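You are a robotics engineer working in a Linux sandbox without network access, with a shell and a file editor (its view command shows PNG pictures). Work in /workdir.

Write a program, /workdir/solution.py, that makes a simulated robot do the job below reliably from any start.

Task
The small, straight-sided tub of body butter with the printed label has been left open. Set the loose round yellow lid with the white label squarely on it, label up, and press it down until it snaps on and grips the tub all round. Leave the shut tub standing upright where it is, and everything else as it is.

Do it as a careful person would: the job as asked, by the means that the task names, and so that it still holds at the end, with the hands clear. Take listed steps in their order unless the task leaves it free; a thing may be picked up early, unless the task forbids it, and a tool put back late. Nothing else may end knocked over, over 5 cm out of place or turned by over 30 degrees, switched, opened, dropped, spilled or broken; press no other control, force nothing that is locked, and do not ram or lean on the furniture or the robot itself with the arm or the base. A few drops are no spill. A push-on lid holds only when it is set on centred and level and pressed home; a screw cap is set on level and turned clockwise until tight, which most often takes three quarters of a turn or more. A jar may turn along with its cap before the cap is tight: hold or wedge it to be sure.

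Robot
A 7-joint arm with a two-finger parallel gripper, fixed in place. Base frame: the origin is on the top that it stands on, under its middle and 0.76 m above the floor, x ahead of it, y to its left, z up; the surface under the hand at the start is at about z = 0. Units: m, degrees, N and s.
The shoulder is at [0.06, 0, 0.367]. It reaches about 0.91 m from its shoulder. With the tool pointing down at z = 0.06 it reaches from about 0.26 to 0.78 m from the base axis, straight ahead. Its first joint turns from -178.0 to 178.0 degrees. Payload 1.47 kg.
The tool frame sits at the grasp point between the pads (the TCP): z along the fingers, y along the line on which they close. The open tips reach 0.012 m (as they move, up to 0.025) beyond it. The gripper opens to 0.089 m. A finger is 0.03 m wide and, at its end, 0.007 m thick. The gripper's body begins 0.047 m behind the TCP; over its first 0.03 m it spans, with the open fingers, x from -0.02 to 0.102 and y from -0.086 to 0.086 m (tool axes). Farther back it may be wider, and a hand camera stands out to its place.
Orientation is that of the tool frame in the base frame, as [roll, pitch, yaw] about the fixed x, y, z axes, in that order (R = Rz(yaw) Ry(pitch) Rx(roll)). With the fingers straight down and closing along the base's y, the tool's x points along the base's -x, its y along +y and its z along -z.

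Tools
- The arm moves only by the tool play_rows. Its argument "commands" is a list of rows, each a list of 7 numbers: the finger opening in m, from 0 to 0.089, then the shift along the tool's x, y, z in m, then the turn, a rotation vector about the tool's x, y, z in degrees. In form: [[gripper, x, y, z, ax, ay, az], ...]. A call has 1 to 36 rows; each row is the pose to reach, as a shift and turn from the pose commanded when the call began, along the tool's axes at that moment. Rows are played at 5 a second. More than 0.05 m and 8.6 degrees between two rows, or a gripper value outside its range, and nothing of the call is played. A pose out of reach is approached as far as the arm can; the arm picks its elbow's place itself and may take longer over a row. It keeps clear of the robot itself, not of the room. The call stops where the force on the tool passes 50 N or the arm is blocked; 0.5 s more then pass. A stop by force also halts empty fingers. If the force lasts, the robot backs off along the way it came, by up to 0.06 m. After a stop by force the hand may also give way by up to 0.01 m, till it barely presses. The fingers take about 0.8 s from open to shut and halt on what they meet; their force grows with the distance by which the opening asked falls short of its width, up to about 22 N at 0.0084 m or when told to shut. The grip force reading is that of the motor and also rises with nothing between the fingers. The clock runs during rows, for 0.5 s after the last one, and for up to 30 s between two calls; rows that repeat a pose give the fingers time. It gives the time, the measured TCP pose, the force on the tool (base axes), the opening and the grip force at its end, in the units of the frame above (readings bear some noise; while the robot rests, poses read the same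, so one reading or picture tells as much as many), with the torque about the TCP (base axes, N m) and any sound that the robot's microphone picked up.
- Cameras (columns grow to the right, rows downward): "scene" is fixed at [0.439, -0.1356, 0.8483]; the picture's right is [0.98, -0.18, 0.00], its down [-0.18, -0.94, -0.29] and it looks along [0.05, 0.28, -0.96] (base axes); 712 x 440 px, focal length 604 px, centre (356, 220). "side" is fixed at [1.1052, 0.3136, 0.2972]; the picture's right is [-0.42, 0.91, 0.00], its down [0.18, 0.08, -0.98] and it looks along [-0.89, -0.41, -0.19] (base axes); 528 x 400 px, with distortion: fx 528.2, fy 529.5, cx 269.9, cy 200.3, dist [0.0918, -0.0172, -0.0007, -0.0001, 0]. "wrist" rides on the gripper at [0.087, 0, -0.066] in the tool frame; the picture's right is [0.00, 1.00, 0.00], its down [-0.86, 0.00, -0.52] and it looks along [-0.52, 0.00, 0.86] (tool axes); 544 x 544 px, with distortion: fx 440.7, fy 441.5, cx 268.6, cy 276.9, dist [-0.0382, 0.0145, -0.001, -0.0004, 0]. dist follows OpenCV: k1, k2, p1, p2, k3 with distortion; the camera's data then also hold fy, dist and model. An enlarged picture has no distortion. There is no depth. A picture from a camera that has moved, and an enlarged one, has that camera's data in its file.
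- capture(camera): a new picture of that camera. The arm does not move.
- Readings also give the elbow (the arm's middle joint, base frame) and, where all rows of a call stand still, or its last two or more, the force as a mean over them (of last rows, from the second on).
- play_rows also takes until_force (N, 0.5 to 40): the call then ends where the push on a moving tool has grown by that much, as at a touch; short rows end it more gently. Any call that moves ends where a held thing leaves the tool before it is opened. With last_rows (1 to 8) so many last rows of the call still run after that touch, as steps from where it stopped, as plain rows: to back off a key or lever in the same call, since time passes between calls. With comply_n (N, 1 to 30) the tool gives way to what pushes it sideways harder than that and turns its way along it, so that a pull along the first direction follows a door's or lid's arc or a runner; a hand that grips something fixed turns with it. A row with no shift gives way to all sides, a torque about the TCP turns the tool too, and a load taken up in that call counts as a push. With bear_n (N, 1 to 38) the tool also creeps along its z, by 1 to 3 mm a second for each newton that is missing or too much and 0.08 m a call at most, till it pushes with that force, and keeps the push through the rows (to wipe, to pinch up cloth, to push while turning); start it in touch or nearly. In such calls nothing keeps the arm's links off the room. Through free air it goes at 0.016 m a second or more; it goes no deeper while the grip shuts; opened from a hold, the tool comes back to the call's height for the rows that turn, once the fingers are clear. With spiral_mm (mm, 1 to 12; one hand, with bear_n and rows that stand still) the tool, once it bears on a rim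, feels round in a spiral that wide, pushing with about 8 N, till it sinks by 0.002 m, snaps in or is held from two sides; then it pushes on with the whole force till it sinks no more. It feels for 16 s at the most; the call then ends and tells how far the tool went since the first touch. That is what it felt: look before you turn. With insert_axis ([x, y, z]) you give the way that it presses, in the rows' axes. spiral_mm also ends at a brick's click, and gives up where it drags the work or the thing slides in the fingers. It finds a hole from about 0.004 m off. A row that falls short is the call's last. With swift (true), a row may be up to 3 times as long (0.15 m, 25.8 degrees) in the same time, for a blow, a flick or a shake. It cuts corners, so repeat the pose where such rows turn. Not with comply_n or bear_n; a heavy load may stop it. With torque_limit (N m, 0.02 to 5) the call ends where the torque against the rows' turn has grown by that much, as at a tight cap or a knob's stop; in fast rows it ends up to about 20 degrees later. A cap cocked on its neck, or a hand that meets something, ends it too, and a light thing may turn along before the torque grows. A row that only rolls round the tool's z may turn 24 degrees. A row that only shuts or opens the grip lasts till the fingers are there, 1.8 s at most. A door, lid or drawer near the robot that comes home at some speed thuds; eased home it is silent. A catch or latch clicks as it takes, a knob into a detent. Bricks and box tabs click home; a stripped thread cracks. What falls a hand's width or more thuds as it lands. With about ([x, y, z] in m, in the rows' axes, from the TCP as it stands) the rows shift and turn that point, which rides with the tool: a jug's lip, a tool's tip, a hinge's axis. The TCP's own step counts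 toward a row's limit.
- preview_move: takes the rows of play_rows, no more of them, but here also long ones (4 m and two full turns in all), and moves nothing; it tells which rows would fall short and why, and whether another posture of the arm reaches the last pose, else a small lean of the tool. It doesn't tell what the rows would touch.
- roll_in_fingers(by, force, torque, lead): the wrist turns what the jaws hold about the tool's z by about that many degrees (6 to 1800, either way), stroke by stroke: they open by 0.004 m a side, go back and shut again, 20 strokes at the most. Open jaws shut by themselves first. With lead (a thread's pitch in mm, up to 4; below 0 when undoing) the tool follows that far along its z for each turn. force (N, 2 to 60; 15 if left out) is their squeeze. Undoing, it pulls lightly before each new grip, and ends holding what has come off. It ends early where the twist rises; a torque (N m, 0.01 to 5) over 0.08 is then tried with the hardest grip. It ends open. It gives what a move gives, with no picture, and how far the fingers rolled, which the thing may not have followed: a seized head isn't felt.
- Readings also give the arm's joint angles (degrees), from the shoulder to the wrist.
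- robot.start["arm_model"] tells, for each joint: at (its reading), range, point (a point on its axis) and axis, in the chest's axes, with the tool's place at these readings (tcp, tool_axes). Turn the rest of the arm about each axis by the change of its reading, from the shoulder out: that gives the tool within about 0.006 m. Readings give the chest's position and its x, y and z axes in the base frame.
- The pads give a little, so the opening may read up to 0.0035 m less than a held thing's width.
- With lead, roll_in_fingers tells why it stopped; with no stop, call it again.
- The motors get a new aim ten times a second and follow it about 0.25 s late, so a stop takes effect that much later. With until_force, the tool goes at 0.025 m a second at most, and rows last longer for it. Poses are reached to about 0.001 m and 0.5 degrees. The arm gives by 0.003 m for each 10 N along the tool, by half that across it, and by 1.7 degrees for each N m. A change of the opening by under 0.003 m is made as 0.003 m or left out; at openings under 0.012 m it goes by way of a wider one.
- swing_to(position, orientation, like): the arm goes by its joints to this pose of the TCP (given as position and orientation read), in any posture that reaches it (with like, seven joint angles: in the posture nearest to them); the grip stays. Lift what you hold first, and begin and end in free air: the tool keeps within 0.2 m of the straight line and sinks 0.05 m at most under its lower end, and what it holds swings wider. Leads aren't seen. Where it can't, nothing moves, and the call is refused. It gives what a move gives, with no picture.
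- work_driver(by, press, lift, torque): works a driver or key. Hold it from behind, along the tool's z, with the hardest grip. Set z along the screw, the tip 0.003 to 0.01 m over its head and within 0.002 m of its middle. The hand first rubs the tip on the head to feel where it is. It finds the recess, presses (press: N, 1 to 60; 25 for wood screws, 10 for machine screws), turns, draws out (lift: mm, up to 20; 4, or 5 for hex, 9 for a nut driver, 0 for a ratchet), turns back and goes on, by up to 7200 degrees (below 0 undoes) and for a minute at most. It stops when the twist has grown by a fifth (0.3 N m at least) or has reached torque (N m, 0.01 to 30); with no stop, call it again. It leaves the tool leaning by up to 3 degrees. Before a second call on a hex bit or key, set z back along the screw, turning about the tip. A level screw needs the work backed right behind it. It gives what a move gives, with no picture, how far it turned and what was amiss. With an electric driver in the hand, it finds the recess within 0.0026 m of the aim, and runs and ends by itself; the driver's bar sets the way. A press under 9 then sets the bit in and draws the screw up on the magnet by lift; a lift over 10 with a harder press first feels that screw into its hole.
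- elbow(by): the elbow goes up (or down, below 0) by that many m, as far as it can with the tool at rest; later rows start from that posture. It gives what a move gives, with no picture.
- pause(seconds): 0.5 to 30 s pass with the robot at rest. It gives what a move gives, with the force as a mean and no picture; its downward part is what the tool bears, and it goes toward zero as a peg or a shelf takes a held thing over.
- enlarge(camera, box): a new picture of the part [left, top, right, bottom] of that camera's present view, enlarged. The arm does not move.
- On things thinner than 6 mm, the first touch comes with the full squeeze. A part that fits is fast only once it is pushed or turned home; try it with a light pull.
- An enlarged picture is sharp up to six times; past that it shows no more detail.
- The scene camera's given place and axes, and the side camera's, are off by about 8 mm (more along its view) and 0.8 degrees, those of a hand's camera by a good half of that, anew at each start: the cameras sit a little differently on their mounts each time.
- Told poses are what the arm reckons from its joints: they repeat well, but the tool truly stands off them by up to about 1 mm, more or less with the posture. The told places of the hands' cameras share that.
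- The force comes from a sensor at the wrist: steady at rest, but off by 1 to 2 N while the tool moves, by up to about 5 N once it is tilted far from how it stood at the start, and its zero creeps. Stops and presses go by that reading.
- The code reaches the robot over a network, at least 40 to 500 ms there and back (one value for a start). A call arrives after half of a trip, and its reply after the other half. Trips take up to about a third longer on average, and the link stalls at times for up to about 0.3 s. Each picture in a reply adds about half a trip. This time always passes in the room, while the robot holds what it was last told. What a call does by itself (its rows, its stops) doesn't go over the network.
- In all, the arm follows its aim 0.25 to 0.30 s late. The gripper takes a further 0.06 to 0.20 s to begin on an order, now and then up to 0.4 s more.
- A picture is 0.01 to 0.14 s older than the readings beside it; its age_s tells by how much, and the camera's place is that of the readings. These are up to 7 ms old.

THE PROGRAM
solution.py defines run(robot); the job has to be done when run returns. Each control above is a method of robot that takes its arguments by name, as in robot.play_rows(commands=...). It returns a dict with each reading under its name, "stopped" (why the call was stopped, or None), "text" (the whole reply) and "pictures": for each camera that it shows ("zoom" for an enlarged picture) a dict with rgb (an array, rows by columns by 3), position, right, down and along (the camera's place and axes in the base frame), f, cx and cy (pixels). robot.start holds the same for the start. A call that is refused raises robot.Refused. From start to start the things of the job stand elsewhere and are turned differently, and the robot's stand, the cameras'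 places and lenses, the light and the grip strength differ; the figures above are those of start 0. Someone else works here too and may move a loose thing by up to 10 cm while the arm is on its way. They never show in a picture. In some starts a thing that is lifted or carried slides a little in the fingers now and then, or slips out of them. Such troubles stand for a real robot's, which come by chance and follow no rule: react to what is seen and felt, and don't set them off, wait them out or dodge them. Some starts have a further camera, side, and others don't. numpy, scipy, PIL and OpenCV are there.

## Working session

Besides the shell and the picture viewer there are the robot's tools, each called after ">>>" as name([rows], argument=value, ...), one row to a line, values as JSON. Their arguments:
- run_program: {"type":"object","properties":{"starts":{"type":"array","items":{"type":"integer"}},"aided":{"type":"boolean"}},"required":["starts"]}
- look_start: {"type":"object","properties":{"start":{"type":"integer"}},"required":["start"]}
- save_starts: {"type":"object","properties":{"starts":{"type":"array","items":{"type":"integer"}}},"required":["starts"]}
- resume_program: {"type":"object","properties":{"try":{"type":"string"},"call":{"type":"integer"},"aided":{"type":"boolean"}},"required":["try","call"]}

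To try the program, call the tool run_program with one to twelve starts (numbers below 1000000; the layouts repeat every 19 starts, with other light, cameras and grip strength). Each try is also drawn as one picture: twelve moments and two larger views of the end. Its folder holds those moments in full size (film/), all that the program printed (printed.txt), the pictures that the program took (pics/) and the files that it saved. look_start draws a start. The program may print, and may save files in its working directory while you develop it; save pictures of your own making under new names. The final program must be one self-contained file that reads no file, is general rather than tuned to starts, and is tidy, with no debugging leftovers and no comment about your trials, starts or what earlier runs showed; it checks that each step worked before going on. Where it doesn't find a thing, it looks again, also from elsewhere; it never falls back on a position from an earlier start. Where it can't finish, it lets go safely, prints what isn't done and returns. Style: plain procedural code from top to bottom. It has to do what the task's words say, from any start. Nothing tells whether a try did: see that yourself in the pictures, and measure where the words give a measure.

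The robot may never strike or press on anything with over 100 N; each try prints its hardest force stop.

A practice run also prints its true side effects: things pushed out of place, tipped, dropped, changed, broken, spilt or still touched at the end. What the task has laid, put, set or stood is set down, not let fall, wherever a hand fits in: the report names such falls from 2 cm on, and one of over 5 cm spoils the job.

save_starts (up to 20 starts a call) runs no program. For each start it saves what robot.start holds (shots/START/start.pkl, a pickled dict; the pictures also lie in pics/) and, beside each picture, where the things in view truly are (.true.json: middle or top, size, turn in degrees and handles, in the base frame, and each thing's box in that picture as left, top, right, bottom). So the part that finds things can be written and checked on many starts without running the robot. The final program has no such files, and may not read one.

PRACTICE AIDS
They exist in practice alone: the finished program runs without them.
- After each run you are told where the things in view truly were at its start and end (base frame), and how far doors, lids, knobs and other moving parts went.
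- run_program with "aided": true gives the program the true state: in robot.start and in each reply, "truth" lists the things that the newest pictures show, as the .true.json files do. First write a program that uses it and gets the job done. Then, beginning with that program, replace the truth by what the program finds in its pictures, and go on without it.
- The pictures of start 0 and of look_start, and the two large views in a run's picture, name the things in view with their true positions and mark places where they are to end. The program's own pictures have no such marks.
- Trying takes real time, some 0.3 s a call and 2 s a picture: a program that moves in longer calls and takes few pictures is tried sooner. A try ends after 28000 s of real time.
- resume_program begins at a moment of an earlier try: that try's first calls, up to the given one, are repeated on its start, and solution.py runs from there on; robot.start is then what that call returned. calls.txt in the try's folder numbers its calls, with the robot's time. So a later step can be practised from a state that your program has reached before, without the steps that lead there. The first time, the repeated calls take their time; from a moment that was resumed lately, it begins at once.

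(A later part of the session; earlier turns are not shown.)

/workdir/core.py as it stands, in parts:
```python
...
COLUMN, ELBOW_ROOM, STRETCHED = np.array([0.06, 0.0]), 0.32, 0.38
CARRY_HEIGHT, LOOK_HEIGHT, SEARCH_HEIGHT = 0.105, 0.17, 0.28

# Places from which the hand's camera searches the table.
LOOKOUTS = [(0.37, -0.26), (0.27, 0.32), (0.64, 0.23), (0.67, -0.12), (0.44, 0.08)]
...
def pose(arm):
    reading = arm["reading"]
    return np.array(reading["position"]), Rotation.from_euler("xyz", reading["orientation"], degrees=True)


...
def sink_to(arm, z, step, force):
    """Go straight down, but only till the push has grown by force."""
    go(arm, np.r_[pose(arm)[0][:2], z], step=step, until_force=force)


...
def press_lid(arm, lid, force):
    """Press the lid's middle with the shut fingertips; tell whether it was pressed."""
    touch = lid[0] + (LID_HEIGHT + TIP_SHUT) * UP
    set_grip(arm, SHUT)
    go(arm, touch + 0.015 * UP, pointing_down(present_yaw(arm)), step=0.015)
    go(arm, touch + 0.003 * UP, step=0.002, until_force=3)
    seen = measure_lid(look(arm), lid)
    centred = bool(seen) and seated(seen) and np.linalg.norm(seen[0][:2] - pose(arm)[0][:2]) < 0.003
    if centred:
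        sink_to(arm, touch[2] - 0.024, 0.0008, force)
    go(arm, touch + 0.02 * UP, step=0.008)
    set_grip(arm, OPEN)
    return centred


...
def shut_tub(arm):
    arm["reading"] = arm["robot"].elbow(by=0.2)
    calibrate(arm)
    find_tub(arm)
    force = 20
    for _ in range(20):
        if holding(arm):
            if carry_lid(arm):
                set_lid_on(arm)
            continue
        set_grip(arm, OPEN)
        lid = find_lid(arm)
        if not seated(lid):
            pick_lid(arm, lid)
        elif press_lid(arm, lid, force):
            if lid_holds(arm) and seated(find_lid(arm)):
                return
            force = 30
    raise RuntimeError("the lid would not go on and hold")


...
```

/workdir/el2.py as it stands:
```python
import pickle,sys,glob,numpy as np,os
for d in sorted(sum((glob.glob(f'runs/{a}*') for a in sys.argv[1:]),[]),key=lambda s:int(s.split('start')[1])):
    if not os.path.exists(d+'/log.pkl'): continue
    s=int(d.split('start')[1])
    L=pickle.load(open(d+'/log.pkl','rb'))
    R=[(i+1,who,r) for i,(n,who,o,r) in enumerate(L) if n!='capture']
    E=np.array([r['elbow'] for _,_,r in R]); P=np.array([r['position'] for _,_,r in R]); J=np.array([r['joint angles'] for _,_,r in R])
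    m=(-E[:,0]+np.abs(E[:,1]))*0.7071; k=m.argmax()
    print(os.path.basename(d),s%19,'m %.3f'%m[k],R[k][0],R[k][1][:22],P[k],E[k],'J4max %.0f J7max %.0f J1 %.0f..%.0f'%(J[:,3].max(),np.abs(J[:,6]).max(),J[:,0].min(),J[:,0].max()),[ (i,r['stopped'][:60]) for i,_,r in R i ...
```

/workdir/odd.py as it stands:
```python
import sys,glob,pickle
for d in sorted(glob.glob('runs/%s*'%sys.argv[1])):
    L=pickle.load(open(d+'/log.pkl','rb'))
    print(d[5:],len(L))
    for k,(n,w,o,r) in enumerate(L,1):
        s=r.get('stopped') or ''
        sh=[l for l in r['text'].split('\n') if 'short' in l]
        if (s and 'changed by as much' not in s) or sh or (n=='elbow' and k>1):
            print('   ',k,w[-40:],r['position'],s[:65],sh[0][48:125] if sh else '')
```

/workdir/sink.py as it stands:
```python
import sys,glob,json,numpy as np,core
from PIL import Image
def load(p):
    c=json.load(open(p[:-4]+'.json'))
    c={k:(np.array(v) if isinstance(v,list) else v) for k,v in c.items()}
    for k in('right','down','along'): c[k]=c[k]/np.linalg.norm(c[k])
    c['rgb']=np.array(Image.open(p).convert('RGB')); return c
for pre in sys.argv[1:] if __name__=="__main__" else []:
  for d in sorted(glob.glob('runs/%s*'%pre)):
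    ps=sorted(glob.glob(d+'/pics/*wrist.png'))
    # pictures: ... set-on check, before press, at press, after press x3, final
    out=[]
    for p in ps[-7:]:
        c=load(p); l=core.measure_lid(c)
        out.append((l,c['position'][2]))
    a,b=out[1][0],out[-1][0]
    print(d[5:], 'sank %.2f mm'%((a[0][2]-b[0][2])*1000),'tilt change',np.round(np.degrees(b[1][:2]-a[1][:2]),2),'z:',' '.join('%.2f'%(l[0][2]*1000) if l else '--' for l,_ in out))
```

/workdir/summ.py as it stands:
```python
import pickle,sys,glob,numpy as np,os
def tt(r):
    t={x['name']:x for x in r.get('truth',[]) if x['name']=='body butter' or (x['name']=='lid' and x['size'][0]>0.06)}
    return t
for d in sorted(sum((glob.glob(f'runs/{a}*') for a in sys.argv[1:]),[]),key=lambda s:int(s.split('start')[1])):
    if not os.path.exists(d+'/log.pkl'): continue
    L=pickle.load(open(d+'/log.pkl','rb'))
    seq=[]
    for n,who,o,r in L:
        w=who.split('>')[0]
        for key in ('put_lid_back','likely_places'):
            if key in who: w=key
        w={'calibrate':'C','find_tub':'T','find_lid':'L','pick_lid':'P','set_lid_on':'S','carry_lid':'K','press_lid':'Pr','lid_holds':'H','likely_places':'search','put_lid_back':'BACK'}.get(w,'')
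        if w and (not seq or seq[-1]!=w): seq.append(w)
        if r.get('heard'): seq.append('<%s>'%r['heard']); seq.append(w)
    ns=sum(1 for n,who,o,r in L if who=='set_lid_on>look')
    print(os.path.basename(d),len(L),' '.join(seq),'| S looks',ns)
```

```bash
cd /workdir && python odd.py 049; python summ.py 049; python el2.py 049 | cut -c1-130; python sink.py 049 | cut -c1-70
```

```text
049_start5004 62
049_start5006 65
049_start5012 64
049_start5023 108
    27 pick_lid>rise_to>go [0.2334, 0.2327, 0.105] stopped in row 7: the held thing left the tool; the commanded pos 
    38 pick_lid>rise_to>go [0.2288, 0.2338, 0.1038] stopped in row 7: the held thing left the tool; the commanded pos 
    49 pick_lid>rise_to>go [0.221, 0.2391, 0.0884] stopped in row 5: the held thing left the tool; the commanded pos 
049_start5025 65
049_start5031 65
049_start5042 63
049_start5044 64
049_start5063 62
049_start5004 62 L C T L P K S L Pr <snap> Pr H L | S looks 2
049_start5006 65 L C T L P K S L Pr <snap> Pr H L | S looks 2
049_start5012 64 L C T L P K S L Pr <snap> Pr H L | S looks 2
049_start5023 108 L C T L P L P L P L P K S K S L Pr <snap> Pr H L | S looks 4
049_start5025 65 L C T L P K S L Pr <snap> Pr H L | S looks 2
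049_start5031 65 L C T L P K S L Pr <snap> Pr H L | S looks 2
049_start5042 63 L C T L P K S L Pr <snap> Pr H L | S looks 2
049_start5044 64 L C T L P K S L Pr <snap> Pr H L | S looks 2
049_start5063 62 L C T L P K S L Pr <snap> Pr H L | S looks 2
049_start5004 7 m 0.059 1 <module> [0.3675 0.1351 0.3298] [ 0.0219 -0.1051  0.6429] J4max 175 J7max 142 J1 18..57 []
049_start5006 9 m -0.019 25 pick_lid>straddle_lid> [0.2327 0.2341 0.0196] [0.1599 0.1329 0.6139] J4max 172 J7max 163 J1 6..54 []
049_start5012 15 m 0.011 1 <module> [0.3782 0.1092 0.2319] [ 0.038  -0.0539  0.6591] J4max 175 J7max 152 J1 9..46 []
049_start5023 7 m 0.059 1 <module> [0.363  0.1296 0.3247] [ 0.004  -0.0869  0.646 ] J4max 175 J7max 147 J1 -29..53 [(27, 'stopped 
049_start5025 9 m 0.018 3 find_lid>travel>go_rou [0.3676 0.1618 0.2212] [0.017 0.043 0.658] J4max 171 J7max 148 J1 -60..38 []
049_start5031 15 m 0.035 28 pick_lid>rise_to>go [0.2341 0.1624 0.1054] [0.09   0.139  0.6289] J4max 175 J7max 164 J1 -40..98 []
049_start5042 7 m 0.103 39 travel>go_round>rise_t [0.2871 0.0743 0.1053] [ 0.0919 -0.2382  0.5439] J4max 174 J7max 153 J1 -95..38 
049_start5044 9 m -0.021 24 pick_lid>straddle_lid> [0.2334 0.2328 0.0191] [0.161 0.132 0.614] J4max 172 J7max 118 J1 20..56 []
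049_start5063 9 m -0.021 16 find_lid>travel>go_rou [0.2528 0.2567 0.1691] [0.0399 0.01   0.6639] J4max 172 J7max 138 J1 7..53 []
049_start5004 sank 0.12 mm tilt change [0.07 0.01] z: 44.77 44.28 -- 4
049_start5006 sank 1.20 mm tilt change [0.02 0.01] z: 46.34 46.24 -- 4
049_start5012 sank 1.30 mm tilt change [-0.01 -0.07] z: 43.61 43.12 --
049_start5023 sank 1.42 mm tilt change [0.08 0.  ] z: 57.76 57.48 -- 5
049_start5025 sank 1.38 mm tilt change [0.03 0.03] z: 39.27 39.52 -- 3
049_start5031 sank 1.12 mm tilt change [ 0.03 -0.05] z: 46.96 46.82 --
049_start5042 sank 1.06 mm tilt change [-0.09 -0.04] z: 44.39 44.46 --
049_start5044 sank 1.08 mm tilt change [-0.06 -0.04] z: 44.76 44.63 --
049_start5063 sank 1.33 mm tilt change [ 0.03 -0.02] z: 50.80 50.68 --
```

```bash
cd /workdir && cp core.py core_v7.py && python - <<'E'
s=open('core.py').read()
def rep(a,b):
    global s
    assert s.count(a)==1,a
    s=s.replace(a,b)
rep('''    """Press the lid's middle with the shut fingertips; tell whether it was pressed."""''',
    '''    """Touch the lid's middle with the shut fingertips and push firmly; tell whether it was pressed."""''')
rep('''        sink_to(arm, touch[2] - 0.024, 0.0008, force)
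''','''        sink_to(arm, touch[2] - 0.01, 0.001, 3)
        sink_to(arm, pose(arm)[0][2] - force * ARM_GIVE, 0.005, 38)
''')
rep('''CARRY_HEIGHT, LOOK_HEIGHT, SEARCH_HEIGHT = 0.105, 0.17, 0.28
''','''CARRY_HEIGHT, LOOK_HEIGHT, SEARCH_HEIGHT = 0.105, 0.17, 0.28
ARM_GIVE = 0.0003                   # for each newton along the tool
''')
rep("    force = 20\n","    force = 25\n")
rep("            force = 30\n","            force = 35\n")
open('core.py','w').write(s)
E
cat core.py devtail.py > solution.py; python -c "print([(k,k%19) for k in (6000,6001,6002)])"
```

```text
[(6000, 15), (6001, 16), (6002, 17)]
```

>>> run_program(starts=[6008,6011,6013])

```text
start 6008: the program ran to its end; ended at 123 s after 74 calls; force stops 0; side effects: none; picture: runs/050_start6008/film.png
truly, at the start (base frame, m): body butter middle [0.428, 0.126, 0.025], turned 68.0 degrees; lid middle [0.55, 0.02, 0.005], turned 0.0 degrees; highlighter middle [0.3, 0.256, 0.008], turned 172.0 degrees; highlighter middle [0.274, 0.25, 0.008], turned 177.0 degrees; highlighter middle [0.248, 0.244, 0.008], turned -178.0 degrees; yellow highlighter cap middle [0.307, 0.301, 0.007], turned 172.0 degrees; pink highlighter cap middle [0.277, 0.296, 0.007], turned 177.0 degrees; green highlighter cap middle [0.247, 0.29, 0.007], turned -178.0 degrees; white earphone case lid middle [0.325, 0.4, 0.021], turned to -0.0 degrees (shut 0.0, open 115.0); sponge middle [0.13, 0.17, 0.013]; white earphone case middle [0.325, 0.4, 0.007], turned 25.0 degrees
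truly, at the end (base frame, m): body butter middle [0.427, 0.126, 0.025], turned 68.0 degrees; lid middle [0.427, 0.126, 0.048], turned 17.0 degrees; highlighter middle [0.3, 0.256, 0.008], turned 172.0 degrees; highlighter middle [0.274, 0.25, 0.008], turned 177.0 degrees; highlighter middle [0.248, 0.244, 0.008], turned -178.0 degrees; yellow highlighter cap middle [0.307, 0.301, 0.007], turned 172.0 degrees; pink highlighter cap middle [0.277, 0.296, 0.007], turned 177.0 degrees; green highlighter cap middle [0.247, 0.29, 0.007], turned -178.0 degrees; white earphone case lid middle [0.325, 0.4, 0.021], turned to -0.0 degrees (shut 0.0, open 115.0); white earphone case middle [0.325, 0.4, 0.007], turned 25.0 degrees; sponge middle [0.13, 0.17, 0.013]; yellow duck figure middle [0.317, 0.488, 0.028], turned 30.0 degrees; crusted cream lip oil cap middle [0.765, 0.309, 0.008], turned 171.0 degrees; crusted white lip tint cap middle [0.784, 0.311, 0.006], turned 172.0 degrees; crusted cream lip oil middle [0.769, 0.333, 0.008], turned 171.0 degrees; panda figure middle [0.413, 0.539, 0.039], turned 0.0 degrees
truly, parts that move: white earphone case lid turns from 0 (shut) to 115 (open) degrees: -0 at the start, -0 to -0 on the way, -0 at the end; lilac pill case lid turns from 0 (shut) to 115 (open) degrees: -0 at the start, -0 to -0 on the way, -0 at the end; pink keepsake box lid turns from 0 (shut) to 115 (open) degrees: -0 at the start, -0 to -0 on the way, -0 at the end
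At a light pull the lid bears 2.0 N.
Done: the lid is snapped onto the tub.

start 6011: the program ran to its end; ended at 104 s after 65 calls; force stops 1, the hardest at 64 N; side effects: none; picture: runs/050_start6011/film.png
truly, at the start (base frame, m): body butter middle [0.291, 0.074, 0.025], turned -58.0 degrees; lid middle [0.233, 0.233, 0.005], turned 135.0 degrees
truly, at the end (base frame, m): body butter middle [0.289, 0.075, 0.025], turned -58.0 degrees; lid middle [0.289, 0.075, 0.048], turned 54.0 degrees; highlighter middle [0.243, -0.11, 0.008], turned -53.0 degrees; highlighter middle [0.266, -0.125, 0.008], turned -48.0 degrees; highlighter middle [0.288, -0.139, 0.008], turned -43.0 degrees; yellow highlighter cap middle [0.207, -0.137, 0.007], turned -53.0 degrees; pink highlighter cap middle [0.231, -0.155, 0.007], turned -48.0 degrees; green highlighter cap middle [0.257, -0.172, 0.007], turned -43.0 degrees; white earphone case lid middle [0.124, -0.194, 0.021], turned to -0.0 degrees (shut 0.0, open 115.0); white earphone case middle [0.124, -0.194, 0.007], turned 160.0 degrees
truly, parts that move: white earphone case lid turns from 0 (shut) to 115 (open) degrees: -0 at the start, -0 to -0 on the way, -0 at the end
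At a light pull the lid bears 1.8 N.
Done: the lid is snapped onto the tub.

start 6013: the program ran to its end; ended at 111 s after 65 calls; force stops 1, the hardest at 54 N; side effects: none; picture: runs/050_start6013/film.png
truly, at the start (base frame, m): body butter middle [0.31, 0.071, 0.025], turned 98.0 degrees; lid middle [0.233, 0.233, 0.005], turned 135.0 degrees
truly, at the end (base frame, m): body butter middle [0.308, 0.07, 0.025], turned 98.0 degrees; lid middle [0.308, 0.07, 0.048], turned 68.0 degrees; highlighter middle [0.243, -0.11, 0.008], turned -53.0 degrees; highlighter middle [0.266, -0.125, 0.008], turned -48.0 degrees; highlighter middle [0.288, -0.139, 0.008], turned -43.0 degrees; yellow highlighter cap middle [0.207, -0.137, 0.007], turned -53.0 degrees; pink highlighter cap middle [0.231, -0.155, 0.007], turned -48.0 degrees; green highlighter cap middle [0.257, -0.172, 0.007], turned -43.0 degrees; white earphone case lid middle [0.124, -0.194, 0.021], turned to -0.0 degrees (shut 0.0, open 115.0); white earphone case middle [0.124, -0.194, 0.007], turned 160.0 degrees
truly, parts that move: white earphone case lid turns from 0 (shut) to 115 (open) degrees: -0 at the start, -0 to -0 on the way, -0 at the end
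At a light pull the lid bears 1.8 N.
Done: the lid is snapped onto the tub.
```

```bash
cd /workdir && cp core_v7.py core.py && cp core.py solution.py && wc solution.py && sed -n 1,330p solution.py
```

```text
  672  3600 28321 solution.py
"""Set the yellow lid on the open tub of body butter and press it home.

The hand's camera is calibrated on the lid, and the tub is found. Then each round begins with a
look at the lid. If it is not seated on the tub, it is picked up and set on; if it is, it is
pressed in its middle and then tried with a light pull. The dict "arm" carries the robot, its
latest reading and where the things were last seen.
"""
import cv2
import numpy as np
from scipy.ndimage import gaussian_filter1d
from scipy.optimize import least_squares
from scipy.spatial.transform import Rotation

# The things (m). A lid's place is the middle of its underside, the tub's the middle of its rim.
LID_RADIUS, LID_HEIGHT = 0.036, 0.010
LABEL_HEIGHT = 0.0076
LABEL_BAND = (0.0222, 0.0255)       # inner and outer radius of the label's brown border
TUB_HEIGHT, MOUTH_RADIUS = 0.049, 0.0305
SEAT_HEIGHT = 0.0448                # the lid's underside when it lies loose on the tub
LEANING = 25                        # degrees: a lid tilted more is laid flat before it is set on

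# The hand (m): openings, and how far the fingertips reach beyond the TCP round the lid and shut.
OPEN, HOLD, SHUT = 0.089, 0.060, 0.0
TIP_HOLD, TIP_SHUT = 0.018, 0.025

# The arm (m): where its first axis stands, how near to that a raised hand may come, and how far
# from it the arm moves freely.
COLUMN, ELBOW_ROOM, STRETCHED = np.array([0.06, 0.0]), 0.32, 0.38
CARRY_HEIGHT, LOOK_HEIGHT, SEARCH_HEIGHT = 0.105, 0.17, 0.28

# Places from which the hand's camera searches the table.
LOOKOUTS = [(0.37, -0.26), (0.27, 0.32), (0.64, 0.23), (0.67, -0.12), (0.44, 0.08)]

UP = np.array([0.0, 0.0, 1.0])
CELL = 0.002                        # the grid of a top view
ANGLES = np.linspace(0, 2 * np.pi, 240, endpoint=False)


# ---------------------------------------------------------------- cameras

def project(cam, points):
    """Pixels of points in the base frame; nan for those far outside the view."""
    d = np.asarray(points, float) - cam["position"]
    depth = d @ cam["along"]
    depth = np.where(depth > 0.01, depth, np.nan)
    x, y = d @ cam["right"] / depth, d @ cam["down"] / depth
    k1, k2, p1, p2, k3 = cam.get("dist", np.zeros(5))
    r2 = x * x + y * y
    r2 = np.where(r2 < 1.5, r2, np.nan)
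    k = 1 + r2 * (k1 + r2 * (k2 + r2 * k3))
    u = x * k + 2 * p1 * x * y + p2 * (r2 + 2 * x * x)
    v = y * k + 2 * p2 * x * y + p1 * (r2 + 2 * y * y)
    return np.stack([cam["cx"] + cam["f"] * u, cam["cy"] + cam.get("fy", cam["f"]) * v], -1)


def rays(cam, pixels):
    """Directions in the base frame in which the camera sees these pixels."""
    matrix = np.array([[cam["f"], 0, cam["cx"]], [0, cam.get("fy", cam["f"]), cam["cy"]], [0, 0, 1]])
    dist = np.asarray(cam.get("dist", np.zeros(5)), float)
    xy = cv2.undistortPoints(np.asarray(pixels, float).reshape(-1, 1, 2), matrix, dist).reshape(-1, 2)
    return xy[:, :1] * cam["right"] + xy[:, 1:] * cam["down"] + cam["along"]


def sample(image, pixels):
    """The image's values at a two-dimensional array of pixels; nan outside the image."""
    p = np.nan_to_num(pixels, nan=-99.0).astype(np.float32)
    return cv2.remap(image, p[..., 0], p[..., 1], cv2.INTER_LINEAR,
                     borderMode=cv2.BORDER_CONSTANT, borderValue=(np.nan,) * 3)


def camera_axes(cam):
    return np.stack([cam["right"], cam["down"], cam["along"]], 1)


def corrected(cam, error):
    """The picture with its camera shifted by error[:3] and turned by error[3:], in its own axes."""
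    axes = camera_axes(cam)
    right, down, along = (axes @ Rotation.from_rotvec(error[3:]).as_matrix()).T
    return dict(cam, position=cam["position"] + axes @ error[:3], right=right, down=down, along=along)


def colours(cam):
    return cv2.GaussianBlur(cam["rgb"].astype(np.float32), (0, 0), 0.8)


def yellowness(rgb):
    return np.log((rgb[..., 0] + rgb[..., 1]) / 2 + 4) - np.log(rgb[..., 2] + 4)


def redness(rgb):
    return np.log(rgb[..., 0] + 4) - np.log(rgb[..., 1] + 4)


# ---------------------------------------------------------------- spotting the things from afar

def top_view(cam, z):
    """A grid on the level plane z, cut to what the camera sees, and the colours on it."""
    x, y = np.meshgrid(np.arange(-0.1, 0.95, CELL), np.arange(-0.8, 0.8, CELL), indexing="ij")
    grid = np.stack([x, y, np.full_like(x, z)], -1)
    rgb = sample(colours(cam), project(cam, grid))
    seen = np.isfinite(rgb[..., 0])
    part = np.ix_(seen.any(1), seen.any(0)) if seen.any() else np.s_[:, :]
    return grid[part], rgb[part]


def ring_means(values, inner, outer, sectors=1):
    """For each cell of a top view, the mean over each sector of a ring around it."""
    n = int(outer / CELL) + 1
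    a, b = np.mgrid[-n:n + 1, -n:n + 1] * CELL
    ring = (np.hypot(a, b) >= inner) & (np.hypot(a, b) <= outer)
    sector = np.floor(np.arctan2(a, b) / (2 * np.pi) % 1 * sectors)
    seen = np.isfinite(values).astype(np.float32)
    values = np.nan_to_num(values).astype(np.float32)
    means = []
    for k in range(sectors):
        kernel = (ring & (sector == k)).astype(np.float32)
        kernel /= kernel.sum()
        share = cv2.filter2D(seen, -1, kernel, borderType=cv2.BORDER_CONSTANT)
        total = cv2.filter2D(values, -1, kernel, borderType=cv2.BORDER_CONSTANT)
        means.append(np.where(share > 0.6, total / np.maximum(share, 0.6), np.nan))
    return np.array(means)


def peaks(grid, score, least):
    """The places (x, y) of the two best scores above least, the best first."""
    score = np.nan_to_num(score, nan=-9.0)
    score[np.hypot(grid[..., 0], grid[..., 1]) > 0.85] = -9
    places = []
    while len(places) < 2 and score.max() > least:
        best = grid[np.unravel_index(score.argmax(), score.shape)]
        places.append(best[:2])
        score[np.linalg.norm(grid - best, axis=-1) < 0.05] = -9
    return places


def spot_lid(cam):
    """Places of yellow rings as large as the lid, with no yellow within or around them."""
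    grid, rgb = top_view(cam, LID_HEIGHT)
    yellow = np.clip((yellowness(rgb) - 0.4) / 0.35, 0, 1) * (np.abs(redness(rgb) - 0.2) < 0.3)
    ring = np.sort(np.nan_to_num(ring_means(yellow, 0.028, 0.034, 8)), 0)[1:4].mean(0)
    return peaks(grid, ring - ring_means(yellow, 0, 0.018)[0] - ring_means(yellow, 0.042, 0.05)[0], 0.25)


def spot_tub(cam):
    """Places of even, cream-coloured discs as large as the tub's mouth."""
    grid, rgb = top_view(cam, TUB_HEIGHT - 0.008)
    yellow, red = yellowness(rgb), redness(rgb)
    quarters = ring_means(yellow, 0, 0.022, 4)
    around = np.sort(ring_means(yellow, 0.034, 0.044, 8), 0)
    mean = ring_means(yellow, 0, 0.022)[0]
    spread = np.sqrt(np.maximum(ring_means(yellow ** 2, 0, 0.022)[0] - mean ** 2, 0))
    tint = ring_means(red, 0, 0.022)[0] - ring_means(red, 0.034, 0.044)[0]
    score = quarters.min(0) - around[5] - (around[5] - around[1]) - spread - np.abs(tint - 0.03)
    return peaks(grid, np.where(mean - around[3] < 0.5, score, np.nan), 0.04)


# ---------------------------------------------------------------- measuring them from close by

def spokes(normal):
    """Unit vectors all round a circle with this normal."""
    first = np.cross([0, 1, 0], normal)
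    first /= np.linalg.norm(first)
    return np.outer(np.cos(ANGLES), first) + np.outer(np.sin(ANGLES), np.cross(normal, first))


def edge_pixels(cam, image, centre, normal, radius, reach):
    """On each spoke of a circle, the pixel within reach where the image brightens outward; or nan."""
    radii = radius + np.arange(-reach - 0.0008, reach + 0.00085, 0.0001)
    pixels = project(cam, centre + spokes(normal)[:, None] * radii[:, None])
    slope = gaussian_filter1d(sample(image, pixels), 2.5, axis=1, order=1, radius=8)
    slope, pixels = np.nan_to_num(slope[:, 8:-8], nan=-9.0), pixels[:, 8:-8]
    n, k = np.arange(len(slope)), slope[:, 1:-1].argmax(1) + 1
    before, peak, after = slope[n, k - 1], slope[n, k], slope[n, k + 1]
    shift = 0.5 * (before - after) / np.minimum(before - 2 * peak + after, -1e-9)
    points = pixels[n, k] + shift[:, None] * (pixels[n, k + 1] - pixels[n, k - 1]) / 2
    good = (peak > np.maximum(before, after)) & (np.minimum(before, after) > 0)
    good &= peak > 0.2 * np.percentile(peak, 90)
    return np.where(good[:, None], points, np.nan)


def off_circle(cam, directions, centre, normal, radius):
    """By how many mm rays miss a circle, in its plane."""
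    reach = (centre - cam["position"]) @ normal / (directions @ normal)
    points = cam["position"] + directions * reach[:, None]
    return (np.linalg.norm(points - centre, axis=1) - radius) * 1000


def fit_circle(cam, directions, radius, centre, normal, tolerance):
    """The centre and normal of the circle that the rays meet, and how many do so.

    A circle looks the same in two mirrored poses. The fit starts from the one in which a lid would
    rest on the table, or else from the more level one.
    """
    def likelihood(n):
        lowest = centre[2] - LABEL_HEIGHT * n[2] - LID_RADIUS * np.hypot(*n[:2])
        return abs(lowest) < 0.005, n[2]

    def unpack(x):
        return x[:3], np.r_[x[3:], 1] / np.linalg.norm(np.r_[x[3:], 1])

    sight = (cam["position"] - centre) / np.linalg.norm(cam["position"] - centre)
    normal = max(normal, 2 * (normal @ sight) * sight - normal, key=likelihood)
    fit = least_squares(lambda x: off_circle(cam, directions, *unpack(x), radius),
                        np.r_[centre, normal[:2] / normal[2]], loss="cauchy", f_scale=tolerance,
                        x_scale=[0.001] * 3 + [0.02] * 2, max_nfev=60)
    return *unpack(fit.x), np.sum(np.abs(fit.fun) < 2 * tolerance)


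def label_outlines(cam):
    """Rough centres and normals of the round holes in the picture's yellow areas."""
    rgb = colours(cam)
    yellow = ((yellowness(rgb) > 0.62) & (np.abs(redness(rgb) - 0.18) < 0.25)).astype(np.uint8)
    yellow = cv2.morphologyEx(yellow, cv2.MORPH_CLOSE, np.ones((3, 3)))
    contours, links = cv2.findContours(yellow, cv2.RETR_CCOMP, cv2.CHAIN_APPROX_NONE)
    outlines = []
    for k, contour in enumerate(contours):
        if links[0, k, 3] < 0 or cv2.contourArea(contour) < 1500:
            continue
        directions = rays(cam, contour[::3, 0])
        flat = directions[:, :2] / -directions[:, 2:]
        a, b, c = np.linalg.lstsq(np.c_[2 * flat, np.ones(len(flat))], (flat ** 2).sum(1), rcond=None)[0]
        centre = cam["position"] + np.array([a, b, -1]) * LABEL_BAND[1] / np.sqrt(c + a * a + b * b)
        outlines.append(fit_circle(cam, directions, LABEL_BAND[1], centre, UP, 0.5)[:2])
    return outlines


def measure_lid(cam, expected=None):
    """The lid's place and normal from the middle line of its label's brown border, or None."""
    starts = label_outlines(cam)
    if expected is not None:
        starts.append((expected[0] + LABEL_HEIGHT * expected[1], expected[1]))
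    green = np.ascontiguousarray(colours(cam)[..., 1])
    for centre, normal in starts:
        for reach in (0.003, 0.002, 0.001):
            line = (edge_pixels(cam, -green, centre, normal, LABEL_BAND[0], reach)
                    + edge_pixels(cam, green, centre, normal, LABEL_BAND[1], reach)) / 2
            line, hits = line[np.isfinite(line[:, 0])], 0
            if len(line) < len(ANGLES) / 4:
                break
            centre, normal, hits = fit_circle(cam, rays(cam, line), np.mean(LABEL_BAND), centre, normal, 0.2)
        if hits > len(ANGLES) / 2:
            return centre - LABEL_HEIGHT * normal, normal
    return None


def measure_tub(cam, near):
    """The middle of the tub's rim, if it is in the picture within 2 cm of near (x, y); or None."""
    rgb = colours(cam)
    hidden = cv2.dilate((yellowness(rgb) > 0.62).astype(np.uint8), np.ones((7, 7))) > 0
    blue = np.where(hidden, np.nan, rgb[..., 2])
    shifts = np.mgrid[-20:21, -20:21, 0:1].reshape(3, -1).T * 0.001
    centres = np.r_[near[:2], TUB_HEIGHT] + shifts
    inside, outside = (sample(blue, project(cam, centres[:, None] + spokes(UP)[::2] * (MOUTH_RADIUS + d)))
                       for d in (-0.001, 0.001))
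    contrast = np.nan_to_num(np.log((outside + 10) / (inside + 10)))
    centre = centres[np.clip(contrast, -0.1, 0.4).sum(1).argmax()]
    for reach in (0.002, 0.0012):
        edge = edge_pixels(cam, blue, centre, UP, MOUTH_RADIUS, reach)
        edge = edge[np.isfinite(edge[:, 0])]
        if len(edge) < len(ANGLES) / 4:
            return None
        edge = rays(cam, edge)
        fit = least_squares(lambda xy: off_circle(cam, edge, np.r_[xy, TUB_HEIGHT], UP, MOUTH_RADIUS),
                            centre[:2], loss="cauchy", f_scale=0.2, x_scale=0.001)
        centre = np.r_[fit.x, TUB_HEIGHT]
    return centre if np.sum(np.abs(fit.fun) < 0.4) >= max(len(ANGLES) / 4, 0.6 * len(edge)) else None


def tilt(normal):
    return np.degrees(np.arccos(np.clip(normal[2], -1, 1)))


def middle(lid):
    return lid[0] + LID_HEIGHT / 2 * lid[1]


def seated(lid):
    return abs(lid[0][2] - SEAT_HEIGHT) < 0.0028 and tilt(lid[1]) < 2.5


# ---------------------------------------------------------------- moving the arm

def pose(arm):
    reading = arm["reading"]
    return np.array(reading["position"]), Rotation.from_euler("xyz", reading["orientation"], degrees=True)


def distance(place):
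    return np.linalg.norm(place[:2] - COLUMN)


def bearing(place):
    return np.degrees(np.arctan2(place[1] - COLUMN[1], place[0] - COLUMN[0]))


def heading(yaw):
    return np.array([np.cos(np.radians(yaw)), np.sin(np.radians(yaw))])


def kept_out(place, least):
    """The place (x, y), moved out from the column if it is nearer to it than least."""
    return COLUMN + max(distance(place), least) * heading(bearing(place))


def pointing_down(yaw):
    """The tool's orientation with the fingers down and the camera on the side of heading(yaw)."""
    return Rotation.from_euler("xyz", [180, 0, yaw], degrees=True)


def present_yaw(arm):
    """The tool's yaw, counted in the turn that the last joint is in."""
    reading = arm["reading"]
    about = bearing(reading["position"]) - reading["joint angles"][6]
    return about + (reading["orientation"][2] - about + 180) % 360 - 180


def play(arm, rows, **options):
    carrying = holding(arm)
    arm["reading"] = arm["robot"].play_rows(commands=rows, **options)
    if carrying:
        arm["lid"] = pose(arm)[0][:2]


def go(arm, position, rotation=None, step=0.03, **options):
    """Move straight, by step a row, and come to rest; tell whether the tool got there unhindered.

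    Where the arm halts by itself to keep clear of its own body, the move is taken up again.
    """
    for _ in range(3):
        here, turned = pose(arm)
```

```bash
cd /workdir && sed -n 330,900p core_v7.py
```

```text
        here, turned = pose(arm)
        shift = turned.inv().apply(position - here)
        turn = np.zeros(3) if rotation is None else (turned.inv() * rotation).as_rotvec(degrees=True)
        count = int(np.clip(np.ceil(max(np.linalg.norm(shift) / step, np.linalg.norm(turn) / 8)), 1, 34))
        rows = [[arm["grip"], *(np.r_[shift, turn] * k / count).tolist()] for k in range(1, count + 1)]
        play(arm, rows + rows[-1:] * 2, **options)
        if "near the robot's body" not in (arm["reading"]["stopped"] or ""):
            break
    return not arm["reading"]["stopped"] and np.linalg.norm(pose(arm)[0] - position) < 0.005


def rise_to(arm, z):
    here = pose(arm)[0]
    if here[2] < z - 0.003:
        go(arm, np.r_[here[:2], z], step=0.015)


def sink_to(arm, z, step, force):
    """Go straight down, but only till the push has grown by force."""
    go(arm, np.r_[pose(arm)[0][:2], z], step=step, until_force=force)


def go_round(arm, xy, z, yaw):
    """Go round the robot's column to a place, fingers down; tell whether the tool got there."""
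    rise_to(arm, min(z, CARRY_HEIGHT))
    here = pose(arm)[0]
    start = np.array([distance(here), bearing(here), here[2], present_yaw(arm)])
    change = np.array([distance(xy), bearing(xy), z, yaw]) - start
    legs = int(np.ceil(max(abs(change[1]) / 35, abs(change[3]) / 100, 1)))
    for leg in range(1, legs + 1):
        radius, angle, height, turn = start + change * leg / legs
        arrived = go(arm, np.r_[COLUMN + radius * heading(angle), height], pointing_down(turn))
    return arrived


def travel(arm, xy, z, yaw):
    """Bring the hand to a place, fingers down; tell whether it got there.

    A raised hand stays away from the column, or the elbow would swing out behind the robot. An arm
    that is too cramped for the move is stretched out first.
    """
    xy = kept_out(xy, np.interp(z, [0.10, 0.15], [0.2, ELBOW_ROOM]))
    if go_round(arm, xy, z, yaw):
        return True
    here = pose(arm)[0]
    if arm["reading"]["stopped"] or distance(here) > STRETCHED:
        return False
    go(arm, np.r_[kept_out(here, STRETCHED), max(here[2], CARRY_HEIGHT)])
    arm["reading"] = arm["robot"].elbow(by=0.2)
    return go_round(arm, xy, z, yaw)


def set_grip(arm, opening):
    if arm["grip"] != opening:
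        arm["grip"] = opening
        play(arm, [[opening, 0, 0, 0, 0, 0, 0]] * 2)


def holding(arm):
    return arm["grip"] == HOLD and arm["reading"]["opening"] > HOLD + 0.003


def upward_force(arm):
    arm["reading"] = arm["robot"].pause(seconds=1.0)
    return arm["reading"]["mean force"][2]


def look(arm, camera="wrist"):
    picture = arm["robot"].capture(camera=camera)["pictures"][camera]
    return corrected(picture, arm["camera error"]) if camera == "wrist" else picture


# ---------------------------------------------------------------- finding the things

def likely_places(arm, name, spot):
    """Where a thing was last seen, then whatever the cameras show of it from ever new lookouts."""
    if arm[name] is not None:
        yield arm[name]
    for lookout in [None, pose(arm)[0]] + LOOKOUTS:
        if lookout is not None:
            travel(arm, lookout, SEARCH_HEIGHT, bearing(lookout))
        for picture in [look(arm), look(arm, "scene")]:
            yield from spot(picture)


def find_lid(arm):
    """Bring the hand over the lid and return the lid's place and normal.

    Each place is viewed from three sides, since a lid that leans shows its label to one side only.
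    """
    for place in likely_places(arm, "lid", spot_lid):
        for turn in (0, 120, -120):
            travel(arm, place, LOOK_HEIGHT, bearing(place) + turn)
            lid = measure_lid(look(arm))
            if lid:
                arm["lid"] = lid[0][:2]
                return lid
    raise RuntimeError("the lid is nowhere to be seen with its label up")


def see_tub(arm, picture, place):
    """The middle of the tub's rim, if the picture shows it at this place or any other; or None."""
    for near in [place] + spot_tub(picture):
        tub = measure_tub(picture, near)
        if tub is not None:
            arm["tub"] = tub[:2]
            return tub
    return None


def find_tub(arm):
    """Bring the empty hand over the open tub and note where it stands."""
    for place in likely_places(arm, "tub", spot_tub):
        travel(arm, place, LOOK_HEIGHT, bearing(place))
        if see_tub(arm, look(arm), place) is not None:
            return
    raise RuntimeError("the open tub is nowhere to be seen")


def calibrate(arm):
    """Work out how the hand's camera sits on its mount from views of the lid lying on the table."""
    def misfit(x, views):
        terms = [x[:3] / 0.008, x[3:6] / 0.01]
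        for cam, (place, normal) in views:
            true = corrected(cam, x[:6])
            turn = camera_axes(true) @ camera_axes(cam).T
            terms.append((true["position"] + turn @ (place - cam["position"]) - [*x[6:], 0]) / 0.0003)
            terms.append((turn @ normal)[:2] / 0.003)
        return np.concatenate(terms)

    for _ in range(4):
        place = find_lid(arm)[0]
        views = []
        for turn, z in [(45, 0.13), (-45, 0.13), (0, 0.15), (0, 0.085)]:
            travel(arm, place, z, bearing(place) + turn)
            picture = look(arm)
            lid = measure_lid(picture)
            if not lid or np.linalg.norm(lid[0] - place) > 0.03:
                break
            views.append((picture, lid))
        else:
            fit = least_squares(misfit, np.r_[np.zeros(6), place[:2]], x_scale=0.001, args=(views,))
            if np.abs(fit.fun).max() < 5:
                arm["camera error"], arm["free place"] = fit.x[:6], fit.x[6:]
                return
    raise RuntimeError("the views of the lid do not agree with each other")


# ---------------------------------------------------------------- the steps of the job

def grasp_yaws(arm, cam, lid):
    """Yaws for taking the lid, those with the most room for fingers and camera first.

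    A lid that leans is taken with the camera in front of its label.
    """
    place, normal = lid
    if tilt(normal) > LEANING:
        x, y = np.transpose([place[:2] - arm["tub"], normal[:2]])
        turns = (np.degrees(np.arctan2(y, x)) - bearing(place) + 180) % 360 - 180
        return bearing(place) + np.clip(turns, -170, 170)
    along, across = np.meshgrid(np.linspace(-0.02, 0.02, 15), np.linspace(0.043, 0.064, 8))
    along, across = np.vstack([along, along]), np.vstack([across, -across])
    yaws = bearing(place) + np.arange(-90, 91, 15)
    image, patches = np.log(colours(cam) + 20), []
    for yaw in yaws:
        xy = place[:2] + along[..., None] * heading(yaw) + across[..., None] * heading(yaw + 90)
        patches.append(sample(image, project(cam, np.dstack([xy, np.zeros_like(along)]))))
    bare = np.nanmedian(np.reshape(patches, (-1, 3)), 0)
    costs = []
    for yaw, patch in zip(yaws, patches):
        cost = np.mean(np.abs(patch - bare).max(-1) > 0.25) + abs(yaw - bearing(place)) / 2000
        cost += 5 * abs(normal[:2] @ heading(yaw + 90))
        if place[2] < TUB_HEIGHT - 0.015:
            for part in (0.06 * heading(yaw + 90), 0.06 * heading(yaw - 90), 0.05 * heading(yaw)):
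                cost += 20 * max(0, 0.075 - np.linalg.norm(place[:2] + part - arm["tub"]))
        costs.append(cost)
    return yaws[np.argsort(costs)]


def straddle_lid(arm, lid, yaw):
    """Lower the open fingers on both sides of the lid; tell whether it is between them."""
    if not travel(arm, lid[0], max(lid[0][2] + 0.05, 0.09), yaw):
        return False
    seen = measure_lid(look(arm))
    if not seen or np.linalg.norm(middle(seen) - middle(lid)) > 0.008:
        return False
    if abs(seen[1][:2] @ heading(yaw + 90)) > 0.4:
        return False
    grasp = np.r_[middle(seen)[:2], max(middle(seen)[2] - 0.004, 0.001) + TIP_HOLD]
    for gap, step in [(0.015, 0.004), (0, 0.0015)]:
        if not go(arm, grasp + gap * UP, pointing_down(yaw), step, until_force=4):
            return False
    seen = measure_lid(look(arm), seen)
    return bool(seen) and np.linalg.norm((middle(seen) - pose(arm)[0])[:2]) < 0.005


def pick_lid(arm, lid):
    """Take the lid by its edge and lift it."""
    yaws = grasp_yaws(arm, look(arm), lid)
    yaw = next((y for y in yaws if all(abs(y - bad) > 20 for bad in arm["bad yaws"])), yaws[0])
    arm["bad yaws"].append(yaw)
    if straddle_lid(arm, lid, yaw):
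        set_grip(arm, HOLD)
    if holding(arm):
        arm["bad yaws"].clear()
        rise_to(arm, CARRY_HEIGHT)


def put_lid_back(arm):
    """Lay the held lid on the table where it first lay."""
    travel(arm, arm["free place"], CARRY_HEIGHT, bearing(arm["free place"]))
    sink_to(arm, TIP_HOLD + 0.001, 0.003, 12)
    set_grip(arm, OPEN)


def aim_lid(arm, lid, place, normal):
    """The tool's pose that brings the held lid to this place and normal."""
    here, turned = pose(arm)
    turn = Rotation.align_vectors([normal], [lid[1]])[0]
    return place - turn.apply(lid[0] - here), turn * turned


def guide_lid(arm, lid, path):
    """Lead the held lid gently along a path of (place, normal, step); tell whether it is still held."""
    poses = [(*aim_lid(arm, lid, place, normal), step) for place, normal, step in path]
    for position, rotation, step in poses:
        if holding(arm):
            go(arm, position, rotation, step, until_force=3)
    return holding(arm)


def carry_lid(arm):
    """Bring the held lid over the tub's place; tell whether it got there.

    It crosses the rim low: from higher up it would turn over if it slipped and struck the rim.
    """
    away = pose(arm)[0][:2] - arm["tub"]
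    if np.linalg.norm(away) > 0.08:
        beside = kept_out(arm["tub"] + 0.08 * away / np.linalg.norm(away), ELBOW_ROOM)
        travel(arm, beside, CARRY_HEIGHT, bearing(arm["tub"]))
    if not holding(arm):
        return False
    lid = measure_lid(look(arm))
    if not lid or tilt(lid[1]) > LEANING:
        put_lid_back(arm)
        return False
    path = [(lid[0][:2], 0.007), (arm["tub"], 0.007), (arm["tub"], 0.035)]
    return guide_lid(arm, lid, [(np.r_[xy, TUB_HEIGHT + up], UP, 0.005) for xy, up in path])


def set_lid_on(arm):
    """Set the lid that is held over the tub onto it, and let go of it if it is seated.

    The lid fits more closely than the arm can aim. So its far edge is dipped beyond the rim and
    drawn back against the tub, which centres the two, and only then is it lowered level.
    """
    picture = look(arm)
    lid, tub = measure_lid(picture), see_tub(arm, picture, arm["tub"])
    if tub is None:
        put_lid_back(arm)
        find_tub(arm)
        return
    if not lid or np.linalg.norm((tub - lid[0])[:2]) > 0.006:
        return
    ahead = np.r_[heading(present_yaw(arm)), 0]
    dipped = UP + 0.11 * ahead
    path = [(tub + 0.0025 * ahead + 0.008 * UP, dipped, 0.004),
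            (tub + 0.0025 * ahead + 0.0005 * UP, dipped, 0.0006),
            (tub - 0.002 * ahead + 0.0005 * UP, dipped, 0.0006),
            (tub - 0.003 * ahead + (SEAT_HEIGHT - TUB_HEIGHT) * UP, UP, 0.0004)]
    if not guide_lid(arm, lid, path):
        return
    lid = measure_lid(look(arm))
    if lid and seated(lid):
        set_grip(arm, OPEN)


def press_lid(arm, lid, force):
    """Press the lid's middle with the shut fingertips; tell whether it was pressed."""
    touch = lid[0] + (LID_HEIGHT + TIP_SHUT) * UP
    set_grip(arm, SHUT)
    go(arm, touch + 0.015 * UP, pointing_down(present_yaw(arm)), step=0.015)
    go(arm, touch + 0.003 * UP, step=0.002, until_force=3)
    seen = measure_lid(look(arm), lid)
    centred = bool(seen) and seated(seen) and np.linalg.norm(seen[0][:2] - pose(arm)[0][:2]) < 0.003
    if centred:
        sink_to(arm, touch[2] - 0.024, 0.0008, force)
    go(arm, touch + 0.02 * UP, step=0.008)
    set_grip(arm, OPEN)
    return centred


def lid_holds(arm):
    """Pull lightly at the lid; tell whether the tub's weight comes with it."""
    lid = measure_lid(look(arm))
    if not lid or not seated(lid) or not straddle_lid(arm, lid, present_yaw(arm)):
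        return False
    unloaded = upward_force(arm)
    set_grip(arm, HOLD)
    here = pose(arm)[0]
    go(arm, here + 0.004 * UP, step=0.002)
    weight = unloaded - upward_force(arm)
    sink_to(arm, here[2] - 0.001, 0.0006, 4)
    set_grip(arm, OPEN)
    print(f"At a light pull the lid bears {weight:.1f} N.")
    return weight > 0.9


def shut_tub(arm):
    arm["reading"] = arm["robot"].elbow(by=0.2)
    calibrate(arm)
    find_tub(arm)
    force = 20
    for _ in range(20):
        if holding(arm):
            if carry_lid(arm):
                set_lid_on(arm)
            continue
        set_grip(arm, OPEN)
        lid = find_lid(arm)
        if not seated(lid):
            pick_lid(arm, lid)
        elif press_lid(arm, lid, force):
            if lid_holds(arm) and seated(find_lid(arm)):
                return
            force = 30
    raise RuntimeError("the lid would not go on and hold")


def run(robot):
    scene = robot.start["pictures"]["scene"]
    arm = {"robot": robot, "reading": robot.start, "grip": OPEN, "camera error": np.zeros(6),
           "lid": next(iter(spot_lid(scene)), None), "tub": next(iter(spot_tub(scene)), None),
           "bad yaws": []}
    try:
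        shut_tub(arm)
        print("Done: the lid is snapped onto the tub.")
    except (RuntimeError, robot.Refused) as trouble:
        print(f"Not done: the tub is not shut, because {trouble}.")
        if holding(arm):
            put_lid_back(arm)
        set_grip(arm, OPEN)
        travel(arm, pose(arm)[0], LOOK_HEIGHT, present_yaw(arm))
```

```bash
cd /workdir && python -m pyflakes solution.py 2>&1 | head; python - <<'E'
import ast,re
s=open('/workdir/solution.py').read()
t=ast.parse(s)
names=[n.name for n in t.body if isinstance(n,ast.FunctionDef)]
for n in t.body:
    if isinstance(n,ast.Assign):
        for x in ast.walk(n.targets[0]):
            if isinstance(x,ast.Name): names.append(x.id)
print([n for n in names if len(re.findall(r'\b'+n+r'\b',s))<2])
print(max(len(l) for l in s.splitlines()), 'open(' in s)
E
cmp solution.py core_v7.py && echo same
```

```text
python3.13: No module named pyflakes
['run']
109 False
same
```

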